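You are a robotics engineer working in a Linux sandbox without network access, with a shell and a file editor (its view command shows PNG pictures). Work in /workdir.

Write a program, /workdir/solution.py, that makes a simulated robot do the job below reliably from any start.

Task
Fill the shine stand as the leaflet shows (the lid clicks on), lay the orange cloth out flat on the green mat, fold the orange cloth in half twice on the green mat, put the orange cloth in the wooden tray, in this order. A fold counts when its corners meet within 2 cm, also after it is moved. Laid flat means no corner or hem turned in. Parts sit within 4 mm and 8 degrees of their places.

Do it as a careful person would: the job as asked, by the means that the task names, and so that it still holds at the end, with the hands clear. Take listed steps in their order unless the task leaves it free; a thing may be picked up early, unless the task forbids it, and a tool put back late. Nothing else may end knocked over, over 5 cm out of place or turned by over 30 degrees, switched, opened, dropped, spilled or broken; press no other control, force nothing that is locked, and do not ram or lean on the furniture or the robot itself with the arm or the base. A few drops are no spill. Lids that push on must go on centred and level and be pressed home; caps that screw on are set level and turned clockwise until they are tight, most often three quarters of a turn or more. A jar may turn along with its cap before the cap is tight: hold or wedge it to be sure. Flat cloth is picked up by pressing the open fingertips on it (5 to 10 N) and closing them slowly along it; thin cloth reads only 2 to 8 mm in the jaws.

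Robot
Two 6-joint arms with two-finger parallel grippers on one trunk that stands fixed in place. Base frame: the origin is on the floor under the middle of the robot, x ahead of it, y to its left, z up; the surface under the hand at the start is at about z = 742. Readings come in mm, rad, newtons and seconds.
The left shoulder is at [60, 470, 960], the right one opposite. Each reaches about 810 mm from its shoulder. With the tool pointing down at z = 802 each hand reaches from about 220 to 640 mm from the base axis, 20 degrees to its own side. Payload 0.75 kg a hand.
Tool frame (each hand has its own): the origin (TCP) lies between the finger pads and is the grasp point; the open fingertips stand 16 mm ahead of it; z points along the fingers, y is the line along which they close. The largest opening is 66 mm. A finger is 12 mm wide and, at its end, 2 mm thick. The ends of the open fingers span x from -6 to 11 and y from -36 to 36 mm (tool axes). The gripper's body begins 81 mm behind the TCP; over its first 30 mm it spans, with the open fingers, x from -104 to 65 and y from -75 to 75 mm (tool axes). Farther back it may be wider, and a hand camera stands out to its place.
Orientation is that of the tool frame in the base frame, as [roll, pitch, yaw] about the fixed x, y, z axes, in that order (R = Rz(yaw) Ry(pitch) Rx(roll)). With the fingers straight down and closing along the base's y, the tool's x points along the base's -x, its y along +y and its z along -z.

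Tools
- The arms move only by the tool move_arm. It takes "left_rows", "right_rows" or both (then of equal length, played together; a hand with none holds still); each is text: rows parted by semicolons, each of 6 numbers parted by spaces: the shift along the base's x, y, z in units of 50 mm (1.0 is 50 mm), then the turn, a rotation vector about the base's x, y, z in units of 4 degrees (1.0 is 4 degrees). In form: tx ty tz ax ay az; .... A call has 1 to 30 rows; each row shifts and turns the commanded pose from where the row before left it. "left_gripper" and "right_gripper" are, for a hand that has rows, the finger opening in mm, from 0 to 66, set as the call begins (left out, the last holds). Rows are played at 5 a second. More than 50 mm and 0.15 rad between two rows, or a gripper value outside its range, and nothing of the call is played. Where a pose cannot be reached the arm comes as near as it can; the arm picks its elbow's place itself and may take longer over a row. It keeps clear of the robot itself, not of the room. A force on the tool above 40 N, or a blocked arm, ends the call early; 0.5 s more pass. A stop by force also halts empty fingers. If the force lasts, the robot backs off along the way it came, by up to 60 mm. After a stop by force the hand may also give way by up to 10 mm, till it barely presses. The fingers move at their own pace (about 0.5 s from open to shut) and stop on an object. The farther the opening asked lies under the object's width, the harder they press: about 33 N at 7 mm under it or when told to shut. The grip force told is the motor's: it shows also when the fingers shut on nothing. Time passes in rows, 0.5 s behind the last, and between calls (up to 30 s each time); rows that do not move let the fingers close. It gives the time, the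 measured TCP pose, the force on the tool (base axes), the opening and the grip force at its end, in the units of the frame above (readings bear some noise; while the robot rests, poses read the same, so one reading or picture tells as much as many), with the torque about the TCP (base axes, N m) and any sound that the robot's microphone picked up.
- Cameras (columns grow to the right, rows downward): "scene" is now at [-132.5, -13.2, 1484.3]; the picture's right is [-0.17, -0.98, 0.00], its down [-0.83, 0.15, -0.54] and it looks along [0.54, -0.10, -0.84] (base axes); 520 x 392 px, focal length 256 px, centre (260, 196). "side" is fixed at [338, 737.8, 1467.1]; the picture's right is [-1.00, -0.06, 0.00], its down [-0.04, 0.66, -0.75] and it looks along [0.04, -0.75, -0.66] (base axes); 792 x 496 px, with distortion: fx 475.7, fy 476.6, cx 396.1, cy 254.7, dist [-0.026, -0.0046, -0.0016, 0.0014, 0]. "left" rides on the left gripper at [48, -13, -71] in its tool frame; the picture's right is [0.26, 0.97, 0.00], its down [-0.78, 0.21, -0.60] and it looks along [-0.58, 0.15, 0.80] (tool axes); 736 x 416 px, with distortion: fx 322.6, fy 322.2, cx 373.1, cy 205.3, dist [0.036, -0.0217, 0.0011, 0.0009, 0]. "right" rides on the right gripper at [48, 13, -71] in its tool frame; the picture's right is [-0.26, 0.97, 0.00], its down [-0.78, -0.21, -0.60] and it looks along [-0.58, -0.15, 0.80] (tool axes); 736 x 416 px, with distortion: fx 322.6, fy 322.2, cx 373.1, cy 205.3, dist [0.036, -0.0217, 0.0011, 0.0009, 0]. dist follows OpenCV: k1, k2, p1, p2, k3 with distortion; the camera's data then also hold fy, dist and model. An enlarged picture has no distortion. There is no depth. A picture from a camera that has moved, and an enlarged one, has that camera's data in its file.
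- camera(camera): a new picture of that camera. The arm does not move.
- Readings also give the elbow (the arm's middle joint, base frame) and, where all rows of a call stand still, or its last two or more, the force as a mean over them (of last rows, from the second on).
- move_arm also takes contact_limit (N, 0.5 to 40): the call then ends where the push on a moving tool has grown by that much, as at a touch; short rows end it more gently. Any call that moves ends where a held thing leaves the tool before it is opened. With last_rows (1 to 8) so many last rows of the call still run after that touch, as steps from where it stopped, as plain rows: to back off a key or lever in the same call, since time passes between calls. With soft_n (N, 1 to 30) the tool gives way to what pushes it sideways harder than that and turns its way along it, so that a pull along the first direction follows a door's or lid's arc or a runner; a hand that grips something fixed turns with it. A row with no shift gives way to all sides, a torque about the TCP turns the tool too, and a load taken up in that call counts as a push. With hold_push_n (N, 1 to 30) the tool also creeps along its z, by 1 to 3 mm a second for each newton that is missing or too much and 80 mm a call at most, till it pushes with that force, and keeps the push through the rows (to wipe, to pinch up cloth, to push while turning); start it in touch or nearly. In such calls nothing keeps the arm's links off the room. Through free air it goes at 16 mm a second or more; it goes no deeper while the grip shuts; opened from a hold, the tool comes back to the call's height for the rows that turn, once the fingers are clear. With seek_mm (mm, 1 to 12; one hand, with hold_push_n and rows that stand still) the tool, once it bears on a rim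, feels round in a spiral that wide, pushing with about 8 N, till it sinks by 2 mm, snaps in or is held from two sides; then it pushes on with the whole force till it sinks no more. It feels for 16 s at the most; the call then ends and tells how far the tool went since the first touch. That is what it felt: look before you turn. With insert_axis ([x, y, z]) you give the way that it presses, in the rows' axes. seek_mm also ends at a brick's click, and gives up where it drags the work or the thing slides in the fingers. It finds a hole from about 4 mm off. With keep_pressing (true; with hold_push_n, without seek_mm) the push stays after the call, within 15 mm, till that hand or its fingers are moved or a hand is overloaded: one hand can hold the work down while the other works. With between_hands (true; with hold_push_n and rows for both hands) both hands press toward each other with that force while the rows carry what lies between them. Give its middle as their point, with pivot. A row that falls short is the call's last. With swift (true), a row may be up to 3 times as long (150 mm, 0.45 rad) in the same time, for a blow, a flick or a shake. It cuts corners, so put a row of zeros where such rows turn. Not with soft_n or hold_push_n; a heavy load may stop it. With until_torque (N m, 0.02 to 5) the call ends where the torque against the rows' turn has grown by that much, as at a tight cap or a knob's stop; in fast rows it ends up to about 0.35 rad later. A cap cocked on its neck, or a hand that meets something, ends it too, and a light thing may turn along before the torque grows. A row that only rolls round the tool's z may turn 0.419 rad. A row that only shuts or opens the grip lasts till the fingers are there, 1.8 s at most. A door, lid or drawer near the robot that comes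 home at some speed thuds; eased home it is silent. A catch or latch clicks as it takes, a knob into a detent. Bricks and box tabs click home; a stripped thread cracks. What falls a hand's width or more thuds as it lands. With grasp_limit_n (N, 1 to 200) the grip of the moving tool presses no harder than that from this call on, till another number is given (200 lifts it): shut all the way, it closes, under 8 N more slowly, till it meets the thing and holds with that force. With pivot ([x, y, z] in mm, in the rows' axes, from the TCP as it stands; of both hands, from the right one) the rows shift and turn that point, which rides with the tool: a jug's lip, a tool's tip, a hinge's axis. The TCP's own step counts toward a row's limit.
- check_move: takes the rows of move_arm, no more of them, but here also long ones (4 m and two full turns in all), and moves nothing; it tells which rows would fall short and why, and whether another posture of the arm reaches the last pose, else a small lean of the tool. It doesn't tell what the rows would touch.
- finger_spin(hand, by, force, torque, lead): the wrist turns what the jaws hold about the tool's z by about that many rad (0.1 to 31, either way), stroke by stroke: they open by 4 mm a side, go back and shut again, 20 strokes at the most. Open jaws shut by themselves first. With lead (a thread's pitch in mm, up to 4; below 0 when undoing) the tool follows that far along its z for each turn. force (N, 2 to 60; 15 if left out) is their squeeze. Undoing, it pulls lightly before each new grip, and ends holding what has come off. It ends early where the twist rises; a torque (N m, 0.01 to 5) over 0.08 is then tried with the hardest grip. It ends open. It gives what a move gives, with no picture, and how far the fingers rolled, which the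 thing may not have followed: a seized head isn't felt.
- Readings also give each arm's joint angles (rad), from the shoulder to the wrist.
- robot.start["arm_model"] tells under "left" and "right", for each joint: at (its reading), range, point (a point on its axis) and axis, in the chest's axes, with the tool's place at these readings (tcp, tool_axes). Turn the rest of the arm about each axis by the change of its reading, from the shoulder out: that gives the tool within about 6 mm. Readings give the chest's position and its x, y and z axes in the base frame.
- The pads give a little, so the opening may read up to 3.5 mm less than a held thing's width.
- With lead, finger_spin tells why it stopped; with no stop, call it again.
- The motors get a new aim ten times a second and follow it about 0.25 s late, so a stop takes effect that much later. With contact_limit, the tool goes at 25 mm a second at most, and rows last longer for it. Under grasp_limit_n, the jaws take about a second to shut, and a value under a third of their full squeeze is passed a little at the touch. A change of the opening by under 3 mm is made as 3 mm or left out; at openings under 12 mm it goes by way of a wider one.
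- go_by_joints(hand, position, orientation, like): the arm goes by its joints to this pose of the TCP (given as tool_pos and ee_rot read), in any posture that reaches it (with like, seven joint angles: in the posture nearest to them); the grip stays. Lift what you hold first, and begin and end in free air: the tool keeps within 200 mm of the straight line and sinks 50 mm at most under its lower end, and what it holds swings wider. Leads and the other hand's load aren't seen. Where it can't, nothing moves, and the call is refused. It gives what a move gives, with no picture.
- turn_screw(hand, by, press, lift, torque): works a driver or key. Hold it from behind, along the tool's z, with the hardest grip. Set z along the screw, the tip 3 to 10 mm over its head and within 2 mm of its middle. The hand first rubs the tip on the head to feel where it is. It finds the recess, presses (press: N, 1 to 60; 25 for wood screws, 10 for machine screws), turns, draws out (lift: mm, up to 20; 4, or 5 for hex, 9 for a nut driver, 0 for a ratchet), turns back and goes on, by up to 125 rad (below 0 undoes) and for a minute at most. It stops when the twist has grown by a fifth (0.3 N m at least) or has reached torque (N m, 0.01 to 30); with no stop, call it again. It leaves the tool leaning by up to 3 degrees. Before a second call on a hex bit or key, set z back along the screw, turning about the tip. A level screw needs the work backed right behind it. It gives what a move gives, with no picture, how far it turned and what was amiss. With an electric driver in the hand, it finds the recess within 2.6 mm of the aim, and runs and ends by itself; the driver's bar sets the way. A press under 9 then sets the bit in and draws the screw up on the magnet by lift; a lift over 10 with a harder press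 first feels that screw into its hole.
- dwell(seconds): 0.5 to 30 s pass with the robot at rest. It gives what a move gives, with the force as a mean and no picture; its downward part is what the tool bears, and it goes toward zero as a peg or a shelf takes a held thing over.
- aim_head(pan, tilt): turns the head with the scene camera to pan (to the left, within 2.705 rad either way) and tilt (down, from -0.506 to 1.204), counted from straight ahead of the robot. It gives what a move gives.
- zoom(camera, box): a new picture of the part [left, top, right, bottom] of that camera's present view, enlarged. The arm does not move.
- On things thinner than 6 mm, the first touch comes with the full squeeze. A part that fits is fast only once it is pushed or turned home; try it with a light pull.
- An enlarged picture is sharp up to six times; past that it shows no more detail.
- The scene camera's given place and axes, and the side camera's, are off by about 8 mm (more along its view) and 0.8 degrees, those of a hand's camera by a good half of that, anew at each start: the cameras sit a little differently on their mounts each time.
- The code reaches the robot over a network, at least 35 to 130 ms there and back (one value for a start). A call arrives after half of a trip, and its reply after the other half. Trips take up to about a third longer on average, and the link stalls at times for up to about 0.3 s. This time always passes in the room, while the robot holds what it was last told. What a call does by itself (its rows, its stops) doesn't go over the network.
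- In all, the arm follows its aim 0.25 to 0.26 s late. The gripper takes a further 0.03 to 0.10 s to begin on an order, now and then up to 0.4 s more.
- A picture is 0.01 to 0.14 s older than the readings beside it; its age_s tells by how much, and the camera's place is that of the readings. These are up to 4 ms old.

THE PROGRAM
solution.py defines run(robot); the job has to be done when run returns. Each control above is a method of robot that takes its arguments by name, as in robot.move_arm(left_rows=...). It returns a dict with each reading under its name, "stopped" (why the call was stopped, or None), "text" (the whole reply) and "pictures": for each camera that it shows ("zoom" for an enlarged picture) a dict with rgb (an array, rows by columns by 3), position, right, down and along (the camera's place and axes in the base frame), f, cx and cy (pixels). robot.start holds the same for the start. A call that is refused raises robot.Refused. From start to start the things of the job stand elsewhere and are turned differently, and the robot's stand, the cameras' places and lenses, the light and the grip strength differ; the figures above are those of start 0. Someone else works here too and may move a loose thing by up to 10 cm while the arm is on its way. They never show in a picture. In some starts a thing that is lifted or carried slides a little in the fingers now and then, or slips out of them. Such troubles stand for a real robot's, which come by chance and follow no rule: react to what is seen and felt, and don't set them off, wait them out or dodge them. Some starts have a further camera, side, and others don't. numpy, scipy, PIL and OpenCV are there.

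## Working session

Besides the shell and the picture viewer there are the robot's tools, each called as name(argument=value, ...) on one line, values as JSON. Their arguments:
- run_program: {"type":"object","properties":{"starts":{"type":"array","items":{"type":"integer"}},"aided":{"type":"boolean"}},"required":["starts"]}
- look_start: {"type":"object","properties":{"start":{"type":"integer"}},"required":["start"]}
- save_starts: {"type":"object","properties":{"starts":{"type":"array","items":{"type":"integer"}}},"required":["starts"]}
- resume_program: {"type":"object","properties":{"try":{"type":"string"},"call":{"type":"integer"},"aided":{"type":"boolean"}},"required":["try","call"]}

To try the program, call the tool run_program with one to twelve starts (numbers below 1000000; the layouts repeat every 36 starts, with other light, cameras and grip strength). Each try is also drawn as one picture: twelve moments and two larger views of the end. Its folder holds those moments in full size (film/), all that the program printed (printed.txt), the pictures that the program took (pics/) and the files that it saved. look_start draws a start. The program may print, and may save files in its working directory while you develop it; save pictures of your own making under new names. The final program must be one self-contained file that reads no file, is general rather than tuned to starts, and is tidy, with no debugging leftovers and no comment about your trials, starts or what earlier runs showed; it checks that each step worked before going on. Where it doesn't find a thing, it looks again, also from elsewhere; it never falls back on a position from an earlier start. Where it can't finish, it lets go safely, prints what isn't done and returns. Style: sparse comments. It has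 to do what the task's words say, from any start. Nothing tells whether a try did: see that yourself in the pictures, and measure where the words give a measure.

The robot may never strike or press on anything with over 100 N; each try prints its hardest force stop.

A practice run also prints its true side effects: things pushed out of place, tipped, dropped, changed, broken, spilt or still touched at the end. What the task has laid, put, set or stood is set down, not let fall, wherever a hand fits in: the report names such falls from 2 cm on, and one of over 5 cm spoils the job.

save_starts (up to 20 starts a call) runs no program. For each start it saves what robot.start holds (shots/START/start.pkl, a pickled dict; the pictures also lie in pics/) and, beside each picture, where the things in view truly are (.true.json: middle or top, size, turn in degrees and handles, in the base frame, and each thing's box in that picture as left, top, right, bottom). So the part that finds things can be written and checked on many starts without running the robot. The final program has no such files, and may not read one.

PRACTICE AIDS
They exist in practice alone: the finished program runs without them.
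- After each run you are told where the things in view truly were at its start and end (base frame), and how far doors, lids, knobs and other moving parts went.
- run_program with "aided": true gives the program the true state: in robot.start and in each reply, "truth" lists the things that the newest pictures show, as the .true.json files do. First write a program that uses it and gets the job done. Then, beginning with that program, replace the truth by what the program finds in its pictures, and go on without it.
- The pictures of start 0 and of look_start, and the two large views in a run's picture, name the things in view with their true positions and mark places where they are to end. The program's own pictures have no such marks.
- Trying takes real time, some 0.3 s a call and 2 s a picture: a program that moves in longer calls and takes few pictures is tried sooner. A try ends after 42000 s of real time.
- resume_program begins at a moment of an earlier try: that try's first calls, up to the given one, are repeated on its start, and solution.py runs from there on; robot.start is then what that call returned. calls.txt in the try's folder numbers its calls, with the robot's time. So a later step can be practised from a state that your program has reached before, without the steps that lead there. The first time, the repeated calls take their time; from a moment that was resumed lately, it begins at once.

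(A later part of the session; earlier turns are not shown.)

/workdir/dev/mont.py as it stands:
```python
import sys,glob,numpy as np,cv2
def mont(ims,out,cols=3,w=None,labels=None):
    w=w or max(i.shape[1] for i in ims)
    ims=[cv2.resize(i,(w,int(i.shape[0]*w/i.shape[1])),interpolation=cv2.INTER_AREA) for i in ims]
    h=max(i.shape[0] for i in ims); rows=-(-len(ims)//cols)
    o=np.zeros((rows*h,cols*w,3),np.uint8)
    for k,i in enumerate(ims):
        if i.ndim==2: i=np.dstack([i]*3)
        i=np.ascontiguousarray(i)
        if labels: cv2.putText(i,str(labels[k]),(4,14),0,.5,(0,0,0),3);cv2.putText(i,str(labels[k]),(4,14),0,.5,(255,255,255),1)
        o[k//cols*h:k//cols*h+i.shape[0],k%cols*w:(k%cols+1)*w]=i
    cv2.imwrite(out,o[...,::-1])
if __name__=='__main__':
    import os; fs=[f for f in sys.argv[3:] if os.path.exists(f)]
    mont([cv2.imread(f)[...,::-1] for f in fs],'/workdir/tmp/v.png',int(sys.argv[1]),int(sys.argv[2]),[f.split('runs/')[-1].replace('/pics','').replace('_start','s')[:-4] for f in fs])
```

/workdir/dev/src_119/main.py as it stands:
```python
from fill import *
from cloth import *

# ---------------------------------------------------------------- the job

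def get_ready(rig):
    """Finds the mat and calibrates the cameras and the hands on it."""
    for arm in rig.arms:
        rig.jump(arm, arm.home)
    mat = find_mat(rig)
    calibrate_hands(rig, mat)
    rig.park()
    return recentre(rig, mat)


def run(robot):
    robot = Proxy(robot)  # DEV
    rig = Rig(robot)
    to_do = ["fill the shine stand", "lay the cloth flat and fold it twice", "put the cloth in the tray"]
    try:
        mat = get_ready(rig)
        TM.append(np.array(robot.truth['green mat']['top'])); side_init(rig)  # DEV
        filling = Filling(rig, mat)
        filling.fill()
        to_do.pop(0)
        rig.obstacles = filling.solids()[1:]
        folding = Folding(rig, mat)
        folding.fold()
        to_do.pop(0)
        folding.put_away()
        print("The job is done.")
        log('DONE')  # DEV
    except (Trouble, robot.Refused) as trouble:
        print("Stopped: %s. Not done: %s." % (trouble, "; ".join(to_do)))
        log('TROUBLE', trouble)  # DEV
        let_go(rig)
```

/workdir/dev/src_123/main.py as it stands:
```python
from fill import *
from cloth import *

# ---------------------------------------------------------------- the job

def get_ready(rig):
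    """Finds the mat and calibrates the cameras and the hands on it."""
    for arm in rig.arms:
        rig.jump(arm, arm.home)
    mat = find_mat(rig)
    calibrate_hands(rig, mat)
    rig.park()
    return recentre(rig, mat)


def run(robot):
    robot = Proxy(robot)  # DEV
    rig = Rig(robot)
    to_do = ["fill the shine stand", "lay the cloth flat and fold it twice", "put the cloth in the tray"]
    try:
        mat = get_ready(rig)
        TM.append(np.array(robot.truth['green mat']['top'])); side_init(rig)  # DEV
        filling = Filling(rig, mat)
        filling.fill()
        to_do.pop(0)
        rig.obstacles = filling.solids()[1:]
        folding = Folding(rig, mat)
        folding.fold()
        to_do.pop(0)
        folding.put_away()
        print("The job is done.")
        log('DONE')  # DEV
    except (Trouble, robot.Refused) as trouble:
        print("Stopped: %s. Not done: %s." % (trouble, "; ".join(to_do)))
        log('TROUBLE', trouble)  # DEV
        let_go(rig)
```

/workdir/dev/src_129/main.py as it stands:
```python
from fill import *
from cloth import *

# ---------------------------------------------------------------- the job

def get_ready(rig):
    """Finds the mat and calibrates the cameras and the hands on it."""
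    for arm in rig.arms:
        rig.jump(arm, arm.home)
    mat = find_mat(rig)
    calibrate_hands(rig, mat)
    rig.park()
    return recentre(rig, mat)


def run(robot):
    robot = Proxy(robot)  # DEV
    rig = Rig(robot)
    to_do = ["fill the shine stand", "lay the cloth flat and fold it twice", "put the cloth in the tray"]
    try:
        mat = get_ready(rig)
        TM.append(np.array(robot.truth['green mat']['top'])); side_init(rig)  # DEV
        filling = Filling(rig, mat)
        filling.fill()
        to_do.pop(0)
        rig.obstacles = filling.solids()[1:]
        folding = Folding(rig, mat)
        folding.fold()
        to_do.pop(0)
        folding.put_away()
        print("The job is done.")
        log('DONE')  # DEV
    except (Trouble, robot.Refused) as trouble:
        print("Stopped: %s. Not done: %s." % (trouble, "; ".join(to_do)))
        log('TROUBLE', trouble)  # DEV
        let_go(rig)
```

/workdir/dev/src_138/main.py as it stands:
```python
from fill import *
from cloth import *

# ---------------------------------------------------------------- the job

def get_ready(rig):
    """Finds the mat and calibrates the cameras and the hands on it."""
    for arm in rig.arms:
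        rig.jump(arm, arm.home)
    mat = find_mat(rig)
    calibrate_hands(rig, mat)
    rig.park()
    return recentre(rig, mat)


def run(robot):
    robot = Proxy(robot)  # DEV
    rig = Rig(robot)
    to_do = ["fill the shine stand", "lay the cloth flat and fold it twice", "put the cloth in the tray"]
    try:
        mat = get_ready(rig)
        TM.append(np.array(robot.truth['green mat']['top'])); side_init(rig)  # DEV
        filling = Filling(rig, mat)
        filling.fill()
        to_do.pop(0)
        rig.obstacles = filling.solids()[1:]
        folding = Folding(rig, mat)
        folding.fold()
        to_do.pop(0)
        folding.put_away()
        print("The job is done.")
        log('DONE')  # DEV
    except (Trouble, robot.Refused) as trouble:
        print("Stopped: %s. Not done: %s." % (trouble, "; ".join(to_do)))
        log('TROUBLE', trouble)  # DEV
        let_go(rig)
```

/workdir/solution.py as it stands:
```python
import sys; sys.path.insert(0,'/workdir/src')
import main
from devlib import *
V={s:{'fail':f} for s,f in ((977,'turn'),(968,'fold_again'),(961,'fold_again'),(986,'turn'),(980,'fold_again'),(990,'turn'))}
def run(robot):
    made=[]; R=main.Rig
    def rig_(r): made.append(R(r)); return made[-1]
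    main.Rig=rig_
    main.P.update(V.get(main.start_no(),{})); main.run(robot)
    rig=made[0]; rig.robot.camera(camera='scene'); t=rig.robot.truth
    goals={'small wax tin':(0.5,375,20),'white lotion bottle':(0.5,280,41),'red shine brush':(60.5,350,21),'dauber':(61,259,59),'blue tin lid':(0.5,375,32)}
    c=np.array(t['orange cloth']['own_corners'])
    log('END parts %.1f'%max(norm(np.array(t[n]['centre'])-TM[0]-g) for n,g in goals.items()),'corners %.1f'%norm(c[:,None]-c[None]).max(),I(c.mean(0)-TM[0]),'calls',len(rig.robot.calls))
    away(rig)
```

```bash
cd /workdir; cp dev/solution_138.py solution.py
grep -n -A40 "plan brush" runs/150_start968/log.txt | grep -v "TEXT sing" | cut -c1-170 | head -48; grep END runs/150_start*/log.txt; for s in 961 986; do sed -n '/forced/,$p' runs/150_start$s/log.txt | grep -E "RESULT|SAY|is_flat|NOTE (turn|open)" | uniq | cut -c1-110 | head -10; done; ls runs/150_start968/pics | tail -8; python3 dev/mont.py 4 360 runs/150_start961/v_{open_out,turn_over,flat0}.png $(ls runs/150_start961/pics/*zoom*.png | tail -1) runs/150_start986/v_p*.png runs/150_start986/v_open_out.png $(ls runs/150_start986/pics/*zoom*.png | tail -1)
```

```text
28:plan brush [-12.  10.  -9.   0.  22.]
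29-lean 0.2
30-  near 0.0 [0. 0. 0.] TRUE -8.3 -50.1 0.0 t0
31-    brush 0.88    bottle 0.98    dauber 0.7
32-  fallen 240 0.96 [456.4 158.5 754.6] [0. 0. 1.] TRUE -0.1 -0.3 0.4 t0
33:plan brush [-12.   9. -10.   0. -16.]
34-lean 0.2
35-  near 0.95 [-1.8  1.   1.5] TRUE 1.8 -1.3 -1.1 t0
36-  shut 100 l -0.8 0.9 -2.0 F0 2 4 o34.2
37-  way 24 0
38-  in hand 0.82 [-2.8  0.2  1.4] [-0.   1.1  0.3] TRUE -0.7 -1.0 1.3 t10
39-  down 7.6 108 l 1.4 1.0 2.1 F-6 2 3 o34.2
40-  stir 109 l 4.1 0.4 7.3 F11 -4 -2 o33.9
41-  down 3.2 110 l 1.4 1.0 1.8 F3 -1 4 o33.9
42-  down 3.0 111 l 1.6 0.9 6.8 F2 0 10 o33.9
43-  placed 0.8 [-1.2  0.5  5. ] [ 4.8 -0.  -0.2] TRUE -1.1 0.6 5.0 t6
44-  placed 0.81 [-0.   0.9  3.4] [ 6.4 -0.1  0.4] TRUE -1.1 0.6 5.0 t6
45-    brush 0.98    bottle 1.0    dauber 0.67
46-  fallen 240 0.88 [659.7 194.6 767.4] [-0.  -0.1  1. ] TRUE -0.0 -0.5 0.6 t6
47-TROUBLE the brush is out of reach
48-END parts 236.2 corners 354.9 [-35,18,1] calls 130
runs/150_start961/log.txt:END parts 1.1 corners 452.6 [-44,50,12] calls 355
runs/150_start968/log.txt:END parts 236.2 corners 354.9 [-35,18,1] calls 130
runs/150_start977/log.txt:END parts 1.5 corners 10.0 [55,-281,8] calls 532
runs/150_start980/log.txt:END parts 1.1 corners 13.7 [53,-271,6] calls 440
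runs/150_start986/log.txt:END parts 1.1 corners 201.6 [-122,39,2] calls 287
runs/150_start990/log.txt:END parts 1.1 corners 12.8 [50,-268,8] calls 431
SAY fold_again forced
RESULT layers right 2.4 [-7,5,0] [1,1,72,1]
NOTE open_out FL,FR,NR,NL [[-173,194,1],[-153,-102,1],[-29,-48,22],[-138,19,2]] seen 
NOTE turn_over FL,FR,NR,NL [[-55,181,1],[-76,-103,3],[-185,-111,1],[-142,179,1]] seen 
RESULT flat 0.93 [288,347,269,272]
is_flat [270,363,288,331] [12,2,2,6] [144,87,77,53] 0 0.955
is_flat [265,364,288,330] [10,2,2,5] [138,86,79,55] 0 0.956
SAY flatten the cloth does not lie flat
SAY turn_over no two corners of the cloth are in sight
SAY spread no two corners of the cloth are in sight
SAY turn forced
RESULT layers right 2.5 [88,3,0] [1,61,79,3]
SAY open_out both layers came up
RESULT layers left 2.5 [-3,1,0] [1,1,1,75]
NOTE open_out FL,FR,NR,NL [[-173,146,1],[-141,-53,2],[-130,-17,3],[-45,80,2]] seen 
SAY turn_over no two corners of the cloth are in sight
SAY spread no two corners of the cloth are in sight
SAY turn_over no two corners of the cloth are in sight
146_zoom.json
146_zoom.png
148_left.json
148_left.png
150_left.json
150_left.png
154_scene.json
154_scene.png
```

View /workdir/tmp/v.png

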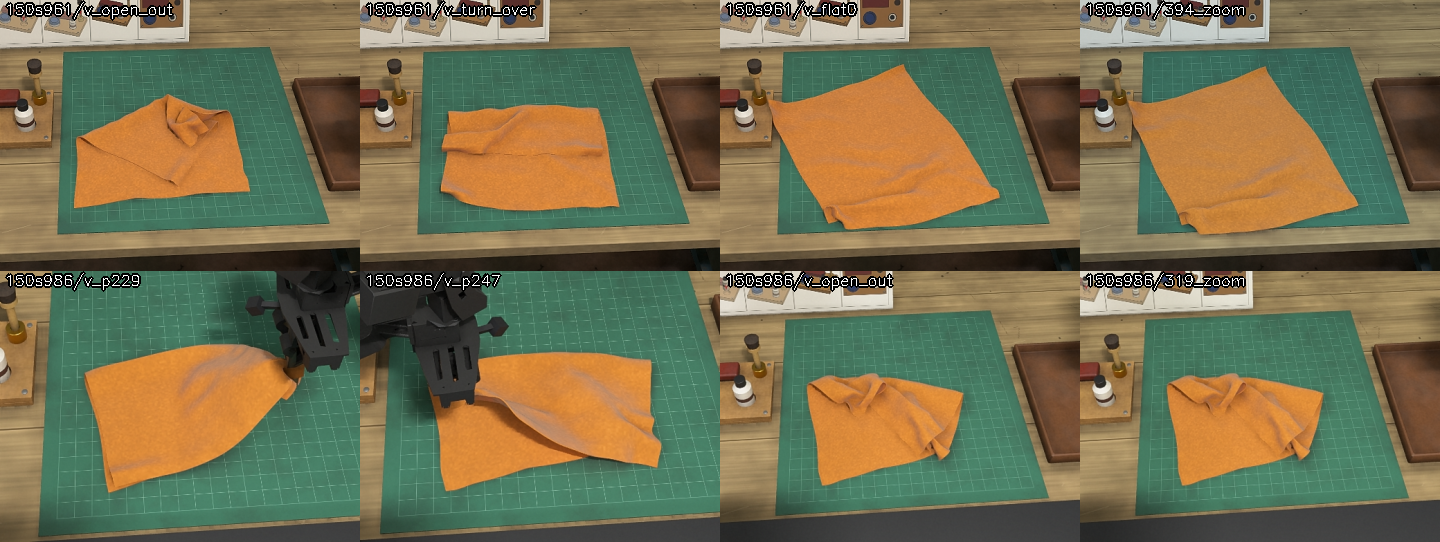

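```bash
cd /workdir; ls; cmp solution.py dev/solution_138.py && echo same; wc -l src/*.py solution.py; ls runs | tail -5
```

```text
cache
dev
log.txt
pics
runs
shots
solution.py
src
start0
tmp
same
   233 src/calib.py
    67 src/clear.py
   584 src/cloth.py
   205 src/clothvis.py
   543 src/core.py
   148 src/devlib.py
   524 src/fill.py
    36 src/main.py
    44 src/pair.py
   216 src/things.py
  2327 solution.py
  4927 total
150_start968
150_start977
150_start980
150_start986
150_start990
```

```bash
cd /workdir; cat src/cloth.py
```

```text
from devlib import *
from calib import *
from clothvis import *
from things import *
from pair import *

# ---------------------------------------------------------------- handling the cloth

BITE, INSET = 36.0, 16.0  # how much cloth a pinch takes up, and how far from a corner it is made
HALF_FOLDED = np.array([148, 88, 0])  # half the sides of the cloth when it is folded once
HOLDING, PLEAT, TWO_LAYERS = 0.8, 1.7, 2.05  # least jaw readings with cloth between the fingers
SCOOP = 42.0  # the least slope at which the hand clears the mat
SKEW = 20.0  # degrees by which the left hand points past a fold, to keep its body off the stand
END_INSET = 32.0  # how far from the cloth's end the left hand takes the first fold
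P = {}  # DEV


class Mishap(Trouble):
    """Something that a new attempt may put right."""


class Miss(Mishap):
    """A mishap that leaves the cloth's folds as they were."""


def hem_frame(a, b):
    """The frame between two points, with a on its +y side."""
    return Pose(at_height((a + b) / 2, MAT_Z), rot_z(heading(a - b) - np.pi / 2))


def touching(arm, tip, yaw):
    axes = arm.easy_tool(tip + FINGERTIP[2] * UP, yaw).R
    return Pose(tip - axes @ FINGERTIP + 6 * abs(axes[2, 0]) * UP, axes)


def scooping(frame, spot, roll=0.0, opening=0.0, slope=SCOOP, yaw=0.0):
    """The hand pointing along the frame's y and down, with its lower fingertip at spot."""
    roll, slope, yaw = np.radians([roll, slope, yaw])
    axes = frame.R @ rot_z(yaw) @ rot([-np.pi / 2 - slope, 0, 0]) @ rot_z(np.pi + roll)
    return Pose(frame.apply(spot) - axes @ (FINGERTIP - [0, np.sign(axes[2, 1]) * opening / 2, 0]), axes)


class Hem:
    """An edge of the cloth between the two hands; the x of its frames points into the cloth."""

    def __init__(self, rig, span):
        self.rig, self.span = rig, span

    def at(self, frame, x, z, roll=0.0, wider=0.0):
        half = (self.span + wider) / 2
        return hands_at(self.rig.arms, frame, [[x, half, z], [x, -half, z]], np.radians(roll))

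    def go(self, *stations, **options):
        go(self.rig, *stations, **options)

    def carry(self, frame, *places, **options):
        carry(self.rig, *(self.at(frame, *place) for place in places), **options)

    def release(self, frame):
        self.carry(frame, (28, 16.5, 35), step=8)
        self.go(self.at(frame, 28, 16.5, 35), grip=44)
        self.go({arm: arm.aim.shifted(-35 * arm.aim.R[:, 2]) for arm in self.rig.arms}, step=12)
        self.leave(frame, 40)

    def leave(self, frame, x):
        self.go(self.at(frame, x, 70), self.at(frame, x, 150, wider=40), step=25)
        self.rig.park()


def go(rig, *stations, **options):
    for arm, pose in (place for station in stations for place in station.items()):
        if clearance(pose, rig.obstacles, hand_points(40)) < -3:
            raise Mishap("something is in the way of the %s hand" % arm.side)
        if not arm.reaches(pose, 1):
            raise Mishap("the %s hand does not reach that far" % arm.side)
    if not rig.move({arm: [station[arm] for station in stations] for arm in stations[0]}, **options):
        raise Mishap("a move was cut short")


def carry(rig, *stations, **options):
    go(rig, *stations, **options)
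    if min(arm.opening for arm in stations[0]) < HOLDING:
        raise Mishap("the cloth slipped out of the fingers")


def raised(station, height):
    return {arm: arm.eased(pose.shifted(height * UP), 9) for arm, pose in station.items()}


def drag(rig, stations, force):
    """Draws the pressing fingertips along and takes them clear; how far the cloth got is for the eyes to tell."""
    with suppress(Mishap):
        go(rig, *stations, push=-force * UP, rest=1)
    end = {arm: arm.aim for arm in stations[0]}
    go(rig, raised(end, 20), raised(end, 120), step=20)
    rig.park()


def let_go(rig):
    """Lowers any cloth that is held, opens the hands and takes them clear."""
    holding = [arm for arm in rig.arms if HOLDING < arm.opening < 13]
    if holding:
        room = min(arm.aim.apply(hand_points(40))[:, 2].min() for arm in holding) - MAT_Z
        rig.move({arm: [arm.eased(arm.aim.shifted(min(26 - room, 0) * UP))] for arm in holding}, step=15)
        rig.move({arm: [arm.aim] for arm in holding}, grip=40)
    for arm in rig.arms:
        if arm.aim.p[2] < MAT_Z + 160:
            back = arm.aim.shifted(-40 * arm.aim.R[:, 2])
            rig.move({arm: [arm.eased(back), arm.eased(back.shifted(100 * UP))]}, step=15)
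    rig.park()


class Folding:
    def __init__(self, rig, mat):
        self.rig, self.mat = rig, mat
        self.left, self.right = rig.arms
        # Where the cloth lies for its second fold: within reach of both hands.
        self.crosswise = Pose([max(524, mat.p[0] - 60), mat.p[1] + 10 + 0.15 * (mat.p[0] - 495), MAT_Z])
        self.tray = None
        self.leeway = 0.0  # for small flaws that outlast turning the cloth over
        self.sides = cycle((-1, 1))  # the hands take turns at catching an upper corner
        self.overhang = 0.0  # of the first fold's upper right corner, which hides the lower one

    def see(self, point=None, radius=330, height=2):
        return see_cloth(self.rig, self.mat, point, radius, height)

    def press(self, shape, station, force):
        """Sets the fingertips on the cloth, unless it has been moved."""
        rig = self.rig
        go(rig, raised(station, 16))
        rig.settle(raised(station, 14), 1.5, 3)
        if shape and not shape.still_in(rig.head_view(shape.centre, 260), self.mat):
            raise Miss("the cloth was moved")
        go(rig, station, step=5, free=False)
        go(rig, station, rows=2, push=-force * UP)

    def pinch(self, shape, station):
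        self.press(shape, station, 7)
        go(self.rig, station, rows=2, push=-7 * UP, grip=0, grasp_limit_n=200)
        st(self.rig, 'shut', *station)  # DEV
        try:
            carry(self.rig, raised(station, 33), step=15)
        except Mishap:
            raise Miss("the pinch missed")
        finally: st(self.rig, 'lift', *station)  # DEV

    def scoop(self, arm, fold, slope, depth, back=0):
        """Slips a finger under the pinned cloth's fold and grips its faces; the fold's y points into the cloth."""
        rig = self.rig

        def at(x, y, z):
            return {arm: scooping(fold, [x, y, z], 180 * (arm is self.left), 26, slope, SKEW * (arm is self.left))}

        go(rig, at(0, -10, 12), grip=26)
        rig.settle(at(0, -10, 9), 1.5, 2)
        go(rig, at(0, -7, 1.5), rows=2, free=False)
        self.dev(arm.side[0] + '0', fold, arm)  # DEV
        # Moving to and fro, the finger slides under the fold instead of pushing it along.
        strokes = [*zip((12, -12) * 4 + (0,), np.linspace(-4, depth, 9)), (0, depth), (0, depth - back)]
        go(rig, *(at(x, y, 1.5 + max(y, 0) / 20) for x, y in strokes), step=12, rest=1, free=False)
        self.dev(arm.side[0] + '1', fold, arm); snap(rig, 'h' + arm.side[0], fold.p, 90)  # DEV
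        go(rig, {arm: arm.aim}, rows=2, grip=0, grasp_limit_n=200, free=False)
        self.dev(arm.side[0] + '2', fold, arm); snap(rig, 'g' + arm.side[0], fold.p, 90); st(rig, 'shut', arm)  # DEV
        if arm.opening < HOLDING:
            raise Miss("the fold was not caught")

    def attempt(self, step, shape):
        for _ in range(3):
            try:
                return step(shape)
            except Miss as miss:
                print("Trying again:", miss)
                log('SAY', step.__name__, miss)  # DEV
                let_go(self.rig)
                shape = self.see()
        return step(shape)

    def take_corners(self, shape):
        """Pinches the two corners of the nearest short hem."""
        corners = [corner for corner in shape.corners if corner.angle < 2.2 and corner.bluntness < 8]
        pairs = [(a, b) for a in corners for b in corners if 230 < (b.index - a.index) % len(shape.edge) < 335
                 and norm(a.p - b.p) > 170 and unit(a.p - b.p)[1] > 0.35]
        if not pairs:
            raise Miss("no two corners of the cloth are in sight")
        pair = min(pairs, key=lambda pair: pair[0].p[0] + pair[1].p[0] - pair[0].p[1] + pair[1].p[1])
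        grips = {}
        for arm, corner, side in zip(self.rig.arms, pair, (1, -1)):
            frame = Pose(corner.p, rot_z(corner.inward + side * np.pi / 4))
            twist = wrap(frame.yaw) + side * np.pi / 2 - arm.outward(corner.p)
            grips[arm] = max((hand_at(arm, frame @ Pose([BITE / 2 - 2, -side * INSET, 0], rot_z(turn)), 1.5 * UP, side)
                              for turn in np.clip(twist + np.arange(5) * 0.15, -2.9, 2.9) - twist),
                             key=lambda grip: min(clearance(grip, self.rig.obstacles, hand_points(40)), 12))
        go(self.rig, raised(grips, 110), grip=BITE + 4)
        self.pinch(shape, grips)
        return hem_frame(pair[0].p, pair[1].p), Hem(self.rig, CLOTH_WIDTH - 2 * INSET - 4)

    def over_hem(self, shape, x, opening):
        """Brings the hands over the near corners, x from the hem; returns the hem's frame and the hem."""
        left, right = (corner.p for corner in shape.extremes()[:2])
        frame, hem = hem_frame(left, right), Hem(self.rig, norm(left - right) - 2 * INSET)
        hem.go(hem.at(frame, x, 150, wider=60), hem.at(frame, x, 70, wider=10), grip=opening)
        return frame, hem

    def open_out(self, shape):
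        """Turns the upper layer of a doubled cloth back by one corner, till the lower hem lies bare."""
        if np.diff(shape.box()[1]) < 0:
            shape = self.turn_back(shape)
        side = next(self.sides)
        arm = self.left if side > 0 else self.right
        left, right = (corner.p for corner in shape.extremes()[:2])
        frame, half = hem_frame(left, right), norm(left - right) / 2

        def at(x, inset, z):
            return {arm: hand_at(arm, frame, [x, side * (half - inset) - 4, z], side)}

        go(self.rig, at(29, 20, 130), grip=BITE + 4)
        self.pinch(shape, at(29, 20, 3))
        carry(self.rig, at(70, 24, 90), step=15)
        lower = frame.local(self.see(shape.centre, 240).corner_toward(frame, (-1, side)).p)
        log('RESULT layers', arm.side, round(arm.opening, 1), I(lower - [0, side * half, 0]), I(true_corners(self)[:, 2] - MAT_Z)); snap(self.rig, 'p%d' % len(self.rig.robot.calls), shape.centre, 230)  # DEV
        if norm(lower - [0, side * half, 0]) > 35:
            carry(self.rig, at(26, 16, 22), step=15)
            raise Miss("both layers came up")
        carry(self.rig, at(130, 24, 140), at(195, 28, 150), at(170, 70, 90), at(140, 75, 30), step=20)
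        let_go(self.rig)
        return self.see()

    def spread(self, shape):
        """Lifts the cloth by two corners and lays it down from the far end."""
        mat = self.mat
        _, hem = self.take_corners(shape)
        # The farther the mat is from the left shoulder, the more the cloth is turned and shifted toward that.
        shoulder = self.left.shoulder + self.left.calibration[12:]
        remote, utmost = np.clip((norm((mat.p - shoulder)[:2]) - [720, 800]) / [70, 15], 0, 1)
        frame = mat @ Pose([max(-217 + 17 * remote - 4 * utmost, 250 - mat.p[0]), -8, 0], rot_z(0.13 * remote))
        start = frame @ Pose([0, 12 - 8 * remote + 12 * utmost, 0])
        aside = start.local(shoulder) - [0, hem.span / 2, 0]
        far = min(425 - 10 * remote, mat.p[0] + 205 - frame.p[0], aside[0] + np.sqrt(790 ** 2 - aside[1] ** 2))
        outermost = Pose([far, hem.span / 2, 0])
        start = start @ outermost.turned(0.07 * utmost) @ outermost.inverse()
        log('far', far)  # DEV
        hem.carry(start, (170, 200), (230, 352), (far, 348), step=30, rest=7)
        # The hands are on their way back when the hanging hem lands, so that it trails and cannot tuck under.
        hem.go(hem.at(start, min(far - 60, 340), 288), hem.at(frame, 100, 70), step=25)
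        hem.carry(frame, (62, 40, 35), step=18)
        hem.release(frame @ Pose([10, 0, 0]))
        return self.see()

    def smooth(self, shape):
        """Stretches the creases out of the near corners by opening the fingers on them."""
        frame, hem = self.over_hem(shape, 21, 31)
        self.press(shape, hem.at(frame, 21, 1.5), 6)
        hem.go(hem.at(frame, 18, 1.5), rows=2, push=-6 * UP, grip=42)
        hem.leave(frame, 18)
        return self.see()

    def flatten(self, shape):
        for _ in range(2):
            if shape.area > 0.92 * CLOTH_WIDTH * CLOTH_LENGTH:
                shape = self.smooth(shape)
                if shape.is_flat(self.leeway):
                    return shape
        raise Mishap("the cloth does not lie flat")

    def lay_free_hem(self, frame, hem, curled=False):
        """Lifts the cloth and lays its hanging half down in front; returns where that hem lies."""
        hem.span -= 5
        hem.carry(frame, (110, 170), (130, 300), (120, 352), step=30)
        place = Pose([max(360, self.mat.p[0] - 140), min(-60, self.mat.p[1] + 40), MAT_Z], self.mat.R)
        hang, half = CLOTH_LENGTH - BITE, CLOTH_LENGTH / 2
        hem.carry(place, (-85, hang + 40), step=30, rest=5)
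        # The hanging hem is brushed along the mat, so that it cannot tuck under; a curled one for longer.
        if curled:
            hem.carry(place, (-85, hang + 8), (-60, hang), (20, hang - 8), step=12)
        start = [] if curled else [(-85, hang + 24)]
        hem.carry(place, *start, (33, hang - 25), (half + 8, hang - half + 12), step=25, rest=2)
        return place

    def turn_over(self, shape):
        """Opens the cloth out so that its other hem comes to lie in front."""
        frame, hem = self.take_corners(shape)
        place = self.lay_free_hem(Pose(frame.p, self.mat.R), hem, True)
        hem.carry(place, (130, 90), (92, 22), step=18)
        hem.go(hem.at(place, 92, 22), grip=44)
        hem.leave(place, 92)
        return self.see()

    def fold_once(self, shape):
        """Lifts the near hem, lays the far one down in front, and brings the near one back onto it."""
        if not shape.is_flat(self.leeway):
            shape = self.flatten(shape)
        frame, hem = self.over_hem(shape, BITE / 2 - 2, BITE + 4)
        self.pinch(shape, hem.at(frame, BITE / 2 - 2, 1.5))
        if min(arm.opening for arm in self.rig.arms) < PLEAT:
            raise Miss("only the very hem was caught")
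        place = self.lay_free_hem(frame, hem)
        laid = self.see(place.p, 200)
        ends = [laid.corner_toward(place, (-1, side)).p for side in (1, -1)]
        note(self, 'lay1', laid, place, ends)  # DEV
        slant = shape.slant()
        frame = hem_frame(*ends) @ (Pose([-2.3, -9.7, 0], rot_z(0.034)) if slant > 0 else Pose([-4, 1, 0]))
        hem.carry(frame, (120, 108), (79, 76, 17), (50, 44, 35), step=18)
        hem.release(frame)
        shape = self.see(place.apply([60, 0, 0]), 210, 4)
        gaps = np.subtract([corner.p for corner in shape.extremes()[:2]], ends) @ frame.R
        log('gaps', slant, I(gaps[:, :2]))  # DEV
< truncated lines 307-330 >
...       turned = self.see(goal.p, 230, 3)
        box, sides = turned.box()
        if sides.argmax() != np.abs(goal.R[:, 0]).argmax() or abs(box.yaw) > 0.25:
            raise Mishap("the cloth did not turn")
        return turned

    def turn(self, shape):
        """Turns the folded cloth till its hems lie to the right."""
        left, right = (corner.p for corner in shape.extremes()[:2])
        return self.swing(shape, Pose(left, rot_z(heading(right - left))) @ Pose(HALF_FOLDED), self.crosswise)

    def turn_back(self, shape):
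        goal = Pose([self.mat.p[0] - 70, min(-60, self.mat.p[1] + 50), MAT_Z], rot_z(-np.pi / 2))
        return self.swing(shape, shape.box()[0], goal)

    def dev(self, name, frame, arm=None):  # DEV
        arm = arm or self.right; view = hand_view(self.rig, arm); cv2.imwrite('v_%s.png' % name, view.rgb[..., ::-1]); keep(name, view, frame, true_corners(self), arm.pose)  # DEV
        log('TR', name, I(frame.local(true_corners(self))), 'tip', I(frame.local(arm.pose.apply(FINGERTIP))), 'lag', I(arm.aim.twist_to(arm.pose)[:3]), 'F', I(arm.force), [round(a.opening, 1) for a in self.rig.arms])  # DEV

    def pinching(self, frame, spot, tilt, roll=0.0):
        skew, roll, tilt = np.radians([SKEW, roll, tilt])
        return hand_at(self.left, frame @ Pose(spot, rot_z(skew)), np.zeros(3), 0, roll, tilt)

    def take_end(self, shape):
        """Lifts the near end by its fold, slips a finger under it and follows the edge to the corners."""
        rig, left, right = self.rig, self.left, self.right
        spine, near, far, _ = (corner.p for corner in shape.extremes())
        laid = Pose(near, rot_z(heading(far - near)))
        x = laid.local(spine)[0] + END_INSET
        fold = Pose(shape.edge_at(laid, x), laid.R @ rot_z(np.pi))
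        span = laid.local(fold.p)[1] - 19
        pin = {right: scooping(laid, [x, span - 40, 3], slope=44)}
        if not rig.jump_near(right, scooping(laid, [x, 60, 90], slope=38), True):
            raise Miss("the wrist did not turn")
        go(rig, {left: self.pinching(laid, [x, span, 120], 25), **raised(pin, 50)}, grip={left: 26, right: 0})
        self.press(shape, pin, 8)
        self.scoop(left, fold, np.interp(norm((fold.p - left.shoulder)[:2]), [660, 700], [56, 50]), 21, 9)
        span += 7
        carry(rig, {left: self.pinching(laid, [x, span - 16, 24], 40)}, step=8)
        self.dev('t0', laid)  # DEV
        go(rig, raised(pin, 15), {right: scooping(laid, [x, 55, 33], slope=44)}, step=12)
        top = laid.apply([x, span - 12, 52])
        carry(rig, {left: self.pinching(laid, laid.local(top), 42, 6)}, step=5)
        corner = Pose(self.see(near + [0, 50, 0], 130).corner_toward(laid, (-1, -1)).p, laid.R)
        x, y, _ = corner.local(top)
        snap(rig, 'up', near + [0, 50, 0], 130); log('TR up', I(corner.local(true_corners(self))), 'span', round(y), I(laid.local(corner.p)))  # DEV
        return (corner, y + 24, *self.trace(corner, x, y + 24))

    def trace(self, corner, held_x, span):
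        """Follows the lifted edge to its corners and grips them; returns how far they stand out of the grip."""
        rig, left, right = self.rig, self.left, self.right
        x, y = 0.7 * (held_x - END_INSET), span - 44

        def tracing(x, y, z, yaw=-66, slope=38, roll=50):
            return scooping(corner, [x, y, z], roll, 66, slope, yaw)

        go(rig, {right: tracing(-14, 10, 40, -45, 34, 5)}, {right: tracing(x - 20, y - 16, 22)}, grip=66, step=15)
        rig.settle({right: tracing(x - 16, y, 8)}, 2, 2)
        go(rig, {right: tracing(x + 32, y - 6, 8)}, step=8)
        self.dev('t1', corner); snap(rig, 'in', corner.p + [0, 70, 0], 130)  # DEV
        last = (28, 29, 6)
        go(rig, {left: self.pinching(corner, [held_x, span - 14, 44], 30, -5),
                 right: tracing(38, 34, 7, -55, 36, 0)}, step=5)
        self.dev('t2', corner)  # DEV
        go(rig, {left: self.pinching(corner, [held_x, span - 10, 34], 24, -12),
                 right: tracing(*last, 0, 40, 0)}, rows=12)
        self.dev('t3', corner)  # DEV
        go(rig, {right: scooping(corner, last, 0, 34, 40)}, rows=2, grip=0, grasp_limit_n=200)
        if right.opening < HOLDING:
            raise Miss("the corners were not caught")
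        held = self.see(corner.p, 110, 21)
        ray = held.view.pose.p - at_height(held.corner_toward(corner, (-1, -1)).p, MAT_Z + 21)
        eye, ray = right.pose.local(held.view.pose.p), ray @ right.pose.R
        aside, _, deep = (eye - ray * eye[1] / ray[1] - FINGERTIP) * [1, 1, -1]
        true = (right.pose.local(true_corners(self))[[0, 3]] - FINGERTIP) * [1, 1, -1]  # DEV
        log('TR held', I([aside, deep]), I(true), round(right.opening, 1)); note(self, 'held', held, corner)  # DEV
        if right.opening < TWO_LAYERS or aside + deep > 75 or deep < 4:
            raise Mishap("the corners did not come up together")
        return min(aside, 5 + 0.72 * aside), min(deep, 38)

    def fold_again(self, shape):
        """Turns the near half over onto the far one, like a page."""
        rig, left, right = self.rig, self.left, self.right
        if norm(shape.centre - self.crosswise.p) > 30:
            shape = self.swing(shape, shape.box()[0], self.crosswise)
        corner, span, aside, deep = self.take_end(shape)

        def both(frame, x, z, roll, spine=None):
            edge = rot_y(np.radians(roll))[:, 0]
            ahead = np.clip(frame.local(spine.p)[0] - 26, -30, 35) if spine else 0
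            spot = 9 * edge + [x + ahead, span - deep - 10 * edge[0] ** 2, z]
            # The left wrist cannot roll as far as the right one.
            slope = np.interp(roll, [0, 30, 55, 90, 126, 144, 162, 172], [62, 41, 28, 20, 37, 53, 65, 70])
            angles = 180 - min(roll, 45 + roll / 2), 0, slope, 180 + SKEW * (roll == 0)
            return {left: left.unwound(left.eased(scooping(frame, spot, *angles), 13)),
                    right: scooping(frame, [x, 0, z], roll, 0, SCOOP - 31 * edge[2] ** 2)}

        # The right wrist can roll right over only once it is bent forward again.
        lifted = both(corner @ Pose([0, 24, 0]), 20, 50, 0)
        lifted[right] = lifted[right].shifted(10 * corner.R[:, 1])
        carry(rig, {**lifted, right: right.straightened(lifted[right], -0.2)}, rows=12, free=False)
        if not rig.jump(right, right.straightened(lifted[right], 0.2)):
            raise Mishap("the wrist did not turn")
        snap(rig, 'sw1', corner.p + [0, 70, 0], 130); st(rig, 'sw1'); log('TR sw1', I(corner.local(true_corners(self))))  # DEV
        carry(rig, lifted, rows=12, free=False)
        start = Pose([max(self.mat.p[0] - 260, 264), corner.p[1] + 20, MAT_Z], corner.R)
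        carry(rig, both(start, 55, 80, 30), both(start, 0, 105, 55), step=12, rest=1)
        laid = self.see(start.apply([170, 60, 0]), 170, 3)
        goal, spine = (Pose(far_corner(laid.edge, corner, side), corner.R) for side in (-1, 1))
        note(self, 'apex', laid, goal); g0, s0 = goal, spine  # DEV
        offset, radius = Pose([-15 - 0.4 * aside, 18 + 0.3 * deep + 0.9 * self.overhang, 0]), 150 - aside
        arc = [(-radius * (1 + 0.96 * np.cos(angle)), 0.88 * radius * np.sin(angle) + 8, np.degrees(angle))
               for angle in np.linspace(0.4, 0.9, 6) * np.pi]
        carry(rig, *(both(goal @ offset, *point, spine) for point in arc), step=15, rest=2)
        # The lower half is drawn along a little.
        goal = corner_under_hand(rig, right, self.mat, goal @ Pose([-19, -6, 0]))
        spine = corner_under_hand(rig, left, self.mat, spine @ Pose([4, -4, 0]))
        log('TR drift', I(g0.local(goal.p)[:2]), I(g0.local([s0.p, spine.p])[:, :2])); snap(rig, 'lowh', goal.apply([-60, 70, 0]), 150); log('TR low', I(goal.local(true_corners(self)))); self.place = goal  # DEV
        place = goal @ offset
        carry(rig, both(place, -3, 20, 172, spine), step=8)
        go(rig, {left: left.aim}, grip=22)
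        way_out = -24 * left.aim.R[:, 2], [-20, 14, 110]
        go(rig, *({left: left.unwound(left.aim.shifted(shift))} for shift in way_out), step=12)
        rig.park(left)
        rig.settle({right: scooping(place, [0, 0, 14], 175)}, 1.0, 3)
        self.dev('set', goal)  # DEV
        go(rig, {right: scooping(place, [0, 0, 14], 175, 14)}, grip=14)
        go(rig, {right: scooping(place, [0, -deep - 16, 16], 175, 14)}, step=6)
        self.dev('out', goal)  # DEV
        go(rig, {right: right.aim.shifted(110 * UP)})
        rig.park()
        shape = self.see(goal.apply([-75, 85, 0]), 170, 6)
        log('is_folded2', I(shape.box()[1]), round(shape.area / shape.box()[1].prod(), 2), int(shape.creases(25)), int(shape.creases(35)), I(goal.local(shape.extremes()[2].p)))  # DEV
        if not shape.is_folded_twice():
            note(self, 'bad2', shape, self.mat)  # DEV
            raise Trouble("the corners of the second fold do not meet")
        return shape

    def pat(self, shape):
        """Presses the four corners down onto each other."""
        frame = Pose(shape.extremes()[2].p, shape.box()[0].R @ rot_z(0.75 * np.pi))
        station = {self.right: hand_at(self.right, frame, [30, 0, 5], -1)}
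        go(self.rig, raised(station, 110), raised(station, 26), grip=34)
        self.press(shape, station, 8)
        go(self.rig, raised(station, 20), raised(station, 110), step=15)
        self.rig.park()
        return self.see(shape.centre, 170, 6)

    def fold(self):
        """Lays the cloth flat and folds it twice, starting afresh where a step goes wrong."""
        steps = [self.spread, self.flatten, self.fold_once, self.turn, self.fold_again, self.pat]
        step = None
        for round_ in range(5):
            if round_ < P.get('round', 0): continue  # DEV
            self.leeway = 6.0 * (round_ >= 2)
            try:
                shape = self.see()
                if step in steps[-2:] and shape.is_folded_twice():
                    return
                # Turned over twice, the cloth has had each hem hanging free, and lies on the same face again.
                turns = [self.turn_over] * 2 * (round_ in (2, 4))
                if round_ and shape.is_doubled():
                    turns = [self.open_out, self.turn_over]
                for step in turns + steps:
                    if P.get('fail') == step.__name__: P['fail'] = None; raise Mishap('forced')  # DEV
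                    shape = self.attempt(step, shape)
                    report(self, step.__name__, shape)  # DEV
                return
            except Mishap as mishap:
                print("Laying the cloth out again:", mishap)
                log('SAY', step.__name__, mishap)  # DEV
                let_go(self.rig)
        raise Trouble("the cloth could not be folded neatly")

    def find_tray(self):
        """Where the tray stands now; its frame is turned least from the base's axes."""
        middle = self.mat.apply([0, -350, 0])
        for view, radius in zip(outlooks(self.rig, middle, 260), (260, 420, 420)):
            fits = [TRAY.refine([view], self.tray)] if self.tray else []
            pose, support = max(fits + [TRAY.search(view, middle, (radius, radius))], key=lambda fit: fit[1])
            log('tray', round(support, 2), pose and self.mat.local(pose.p))  # DEV
            if support > TRAY.enough:
                self.tray = pose
                return Pose(at_height(pose.p, MAT_Z), rot_z(wrap(pose.yaw, np.pi / 2)))
        raise Mishap("the wooden tray was not found")

    def slide(self, shape, start, goal):
        """Slides the folded cloth from pose to pose under the open fingers."""
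        rig, right = self.rig, self.right

        def on(part):
            return {right: hand_at(right, start.moved(part * start.twist_to(goal)), [-10, 0, 5], -1)}

        go(rig, raised(on(0), 120), grip=60)
        self.press(shape, on(0), 7)
        drag(rig, [on(part) for part in np.linspace(0, 1, 21)[1:]], 7)

    def face_tray(self, shape):
        """Turns the folded cloth till its last fold faces the tray."""
        tray = self.find_tray()
        x = np.clip(tray.p[0], 410, max(460, self.mat.p[0] - 90))
        goal = Pose([x, min(-45, self.mat.p[1] + 120), MAT_Z], self.mat.R @ rot_z(np.pi / 2))
        box, sides = shape.box()
        self.slide(shape, box.turned(np.pi / 2 * (sides[0] > sides[1])), goal)
        turned = self.see(goal.p, 170, 6)
        box, sides = turned.box()
        if sides[0] < sides[1] or not -0.55 < box.yaw < 0.35:
            raise Miss("the cloth did not turn")
        return turned

    def stow(self, shape):
        """Pins the folded cloth, slips a finger under its last fold, and draws it into the tray by that."""
        rig, left, right = self.rig, self.left, self.right
        tray, box = self.find_tray(), shape.box()[0]
        spine = Pose(shape.edge_at(box.turned(np.pi), 0), box.R)

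        def at(frame, y, z, slope, opening=0.0):
            return {right: scooping(frame, [0, y, z], 0, opening, slope)}

        pin = {left: touching(left, spine.apply([0, 64, 6]), left.outward(spine.p) + 1.2)}
        go(rig, {**raised(pin, 110), **at(spine, -30, 110, 50, 26)}, grip={left: 0, right: 26})
        self.press(shape, pin, 8)
        self.scoop(right, spine, 38, 19)
        go(rig, raised(pin, 20), raised(pin, 120), step=20)
        rig.park(left)
        carry(rig, at(spine, 10, 30, 45), at(tray, 160, 50, 55), step=12)
        tray = self.find_tray()
        carry(rig, at(tray, 80, 50, 60), at(tray, 0, 36, 68), step=12)
        snap(rig, 'h2', tray.apply([0, 80, 0]), 150); log('TR tow', spread(true_corners(self), 2), I(tray.local(true_corners(self))))  # DEV
        carry(rig, at(tray, -42, 20, 74), at(tray, -50, 9, 75), step=8)
        go(rig, at(tray, -62, 9, 75, 22), grip=22)
        go(rig, at(tray, -74, 32, 82, 22), at(tray, -60, 130, 90), step=15)
        rig.park()
        return tray

    def put_away(self):
        for _ in range(3):
            try:
                shape = self.attempt(self.face_tray, self.see(None, 280, 6))
                report(self, 'face', shape)  # DEV
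                tray = self.attempt(self.stow, shape)
            except Mishap as mishap:
                print("Trying again:", mishap)
                log('SAY stow', mishap)  # DEV
                let_go(self.rig)
                continue
            for _ in range(3):
                stowed = see_cloth_in_tray(self.rig, tray, shape)
                if stowed is None or box_distance(tray.local(stowed.centre), TRAY.half, 0) > -45:
                    break
                report(self, 'stow', stowed); log('in tray', round(box_distance(tray.local(stowed.edge), TRAY.half, 0).max()), I(stowed.box()[1]))  # DEV
                if box_distance(tray.local(stowed.edge), TRAY.half, 0).max() < -2:
                    return
                self.slide(None, *(Pose(p + 6 * UP, tray.R @ rot_z(np.pi / 2)) for p in (stowed.centre, tray.p)))
        raise Trouble("the cloth does not lie in the tray")
```

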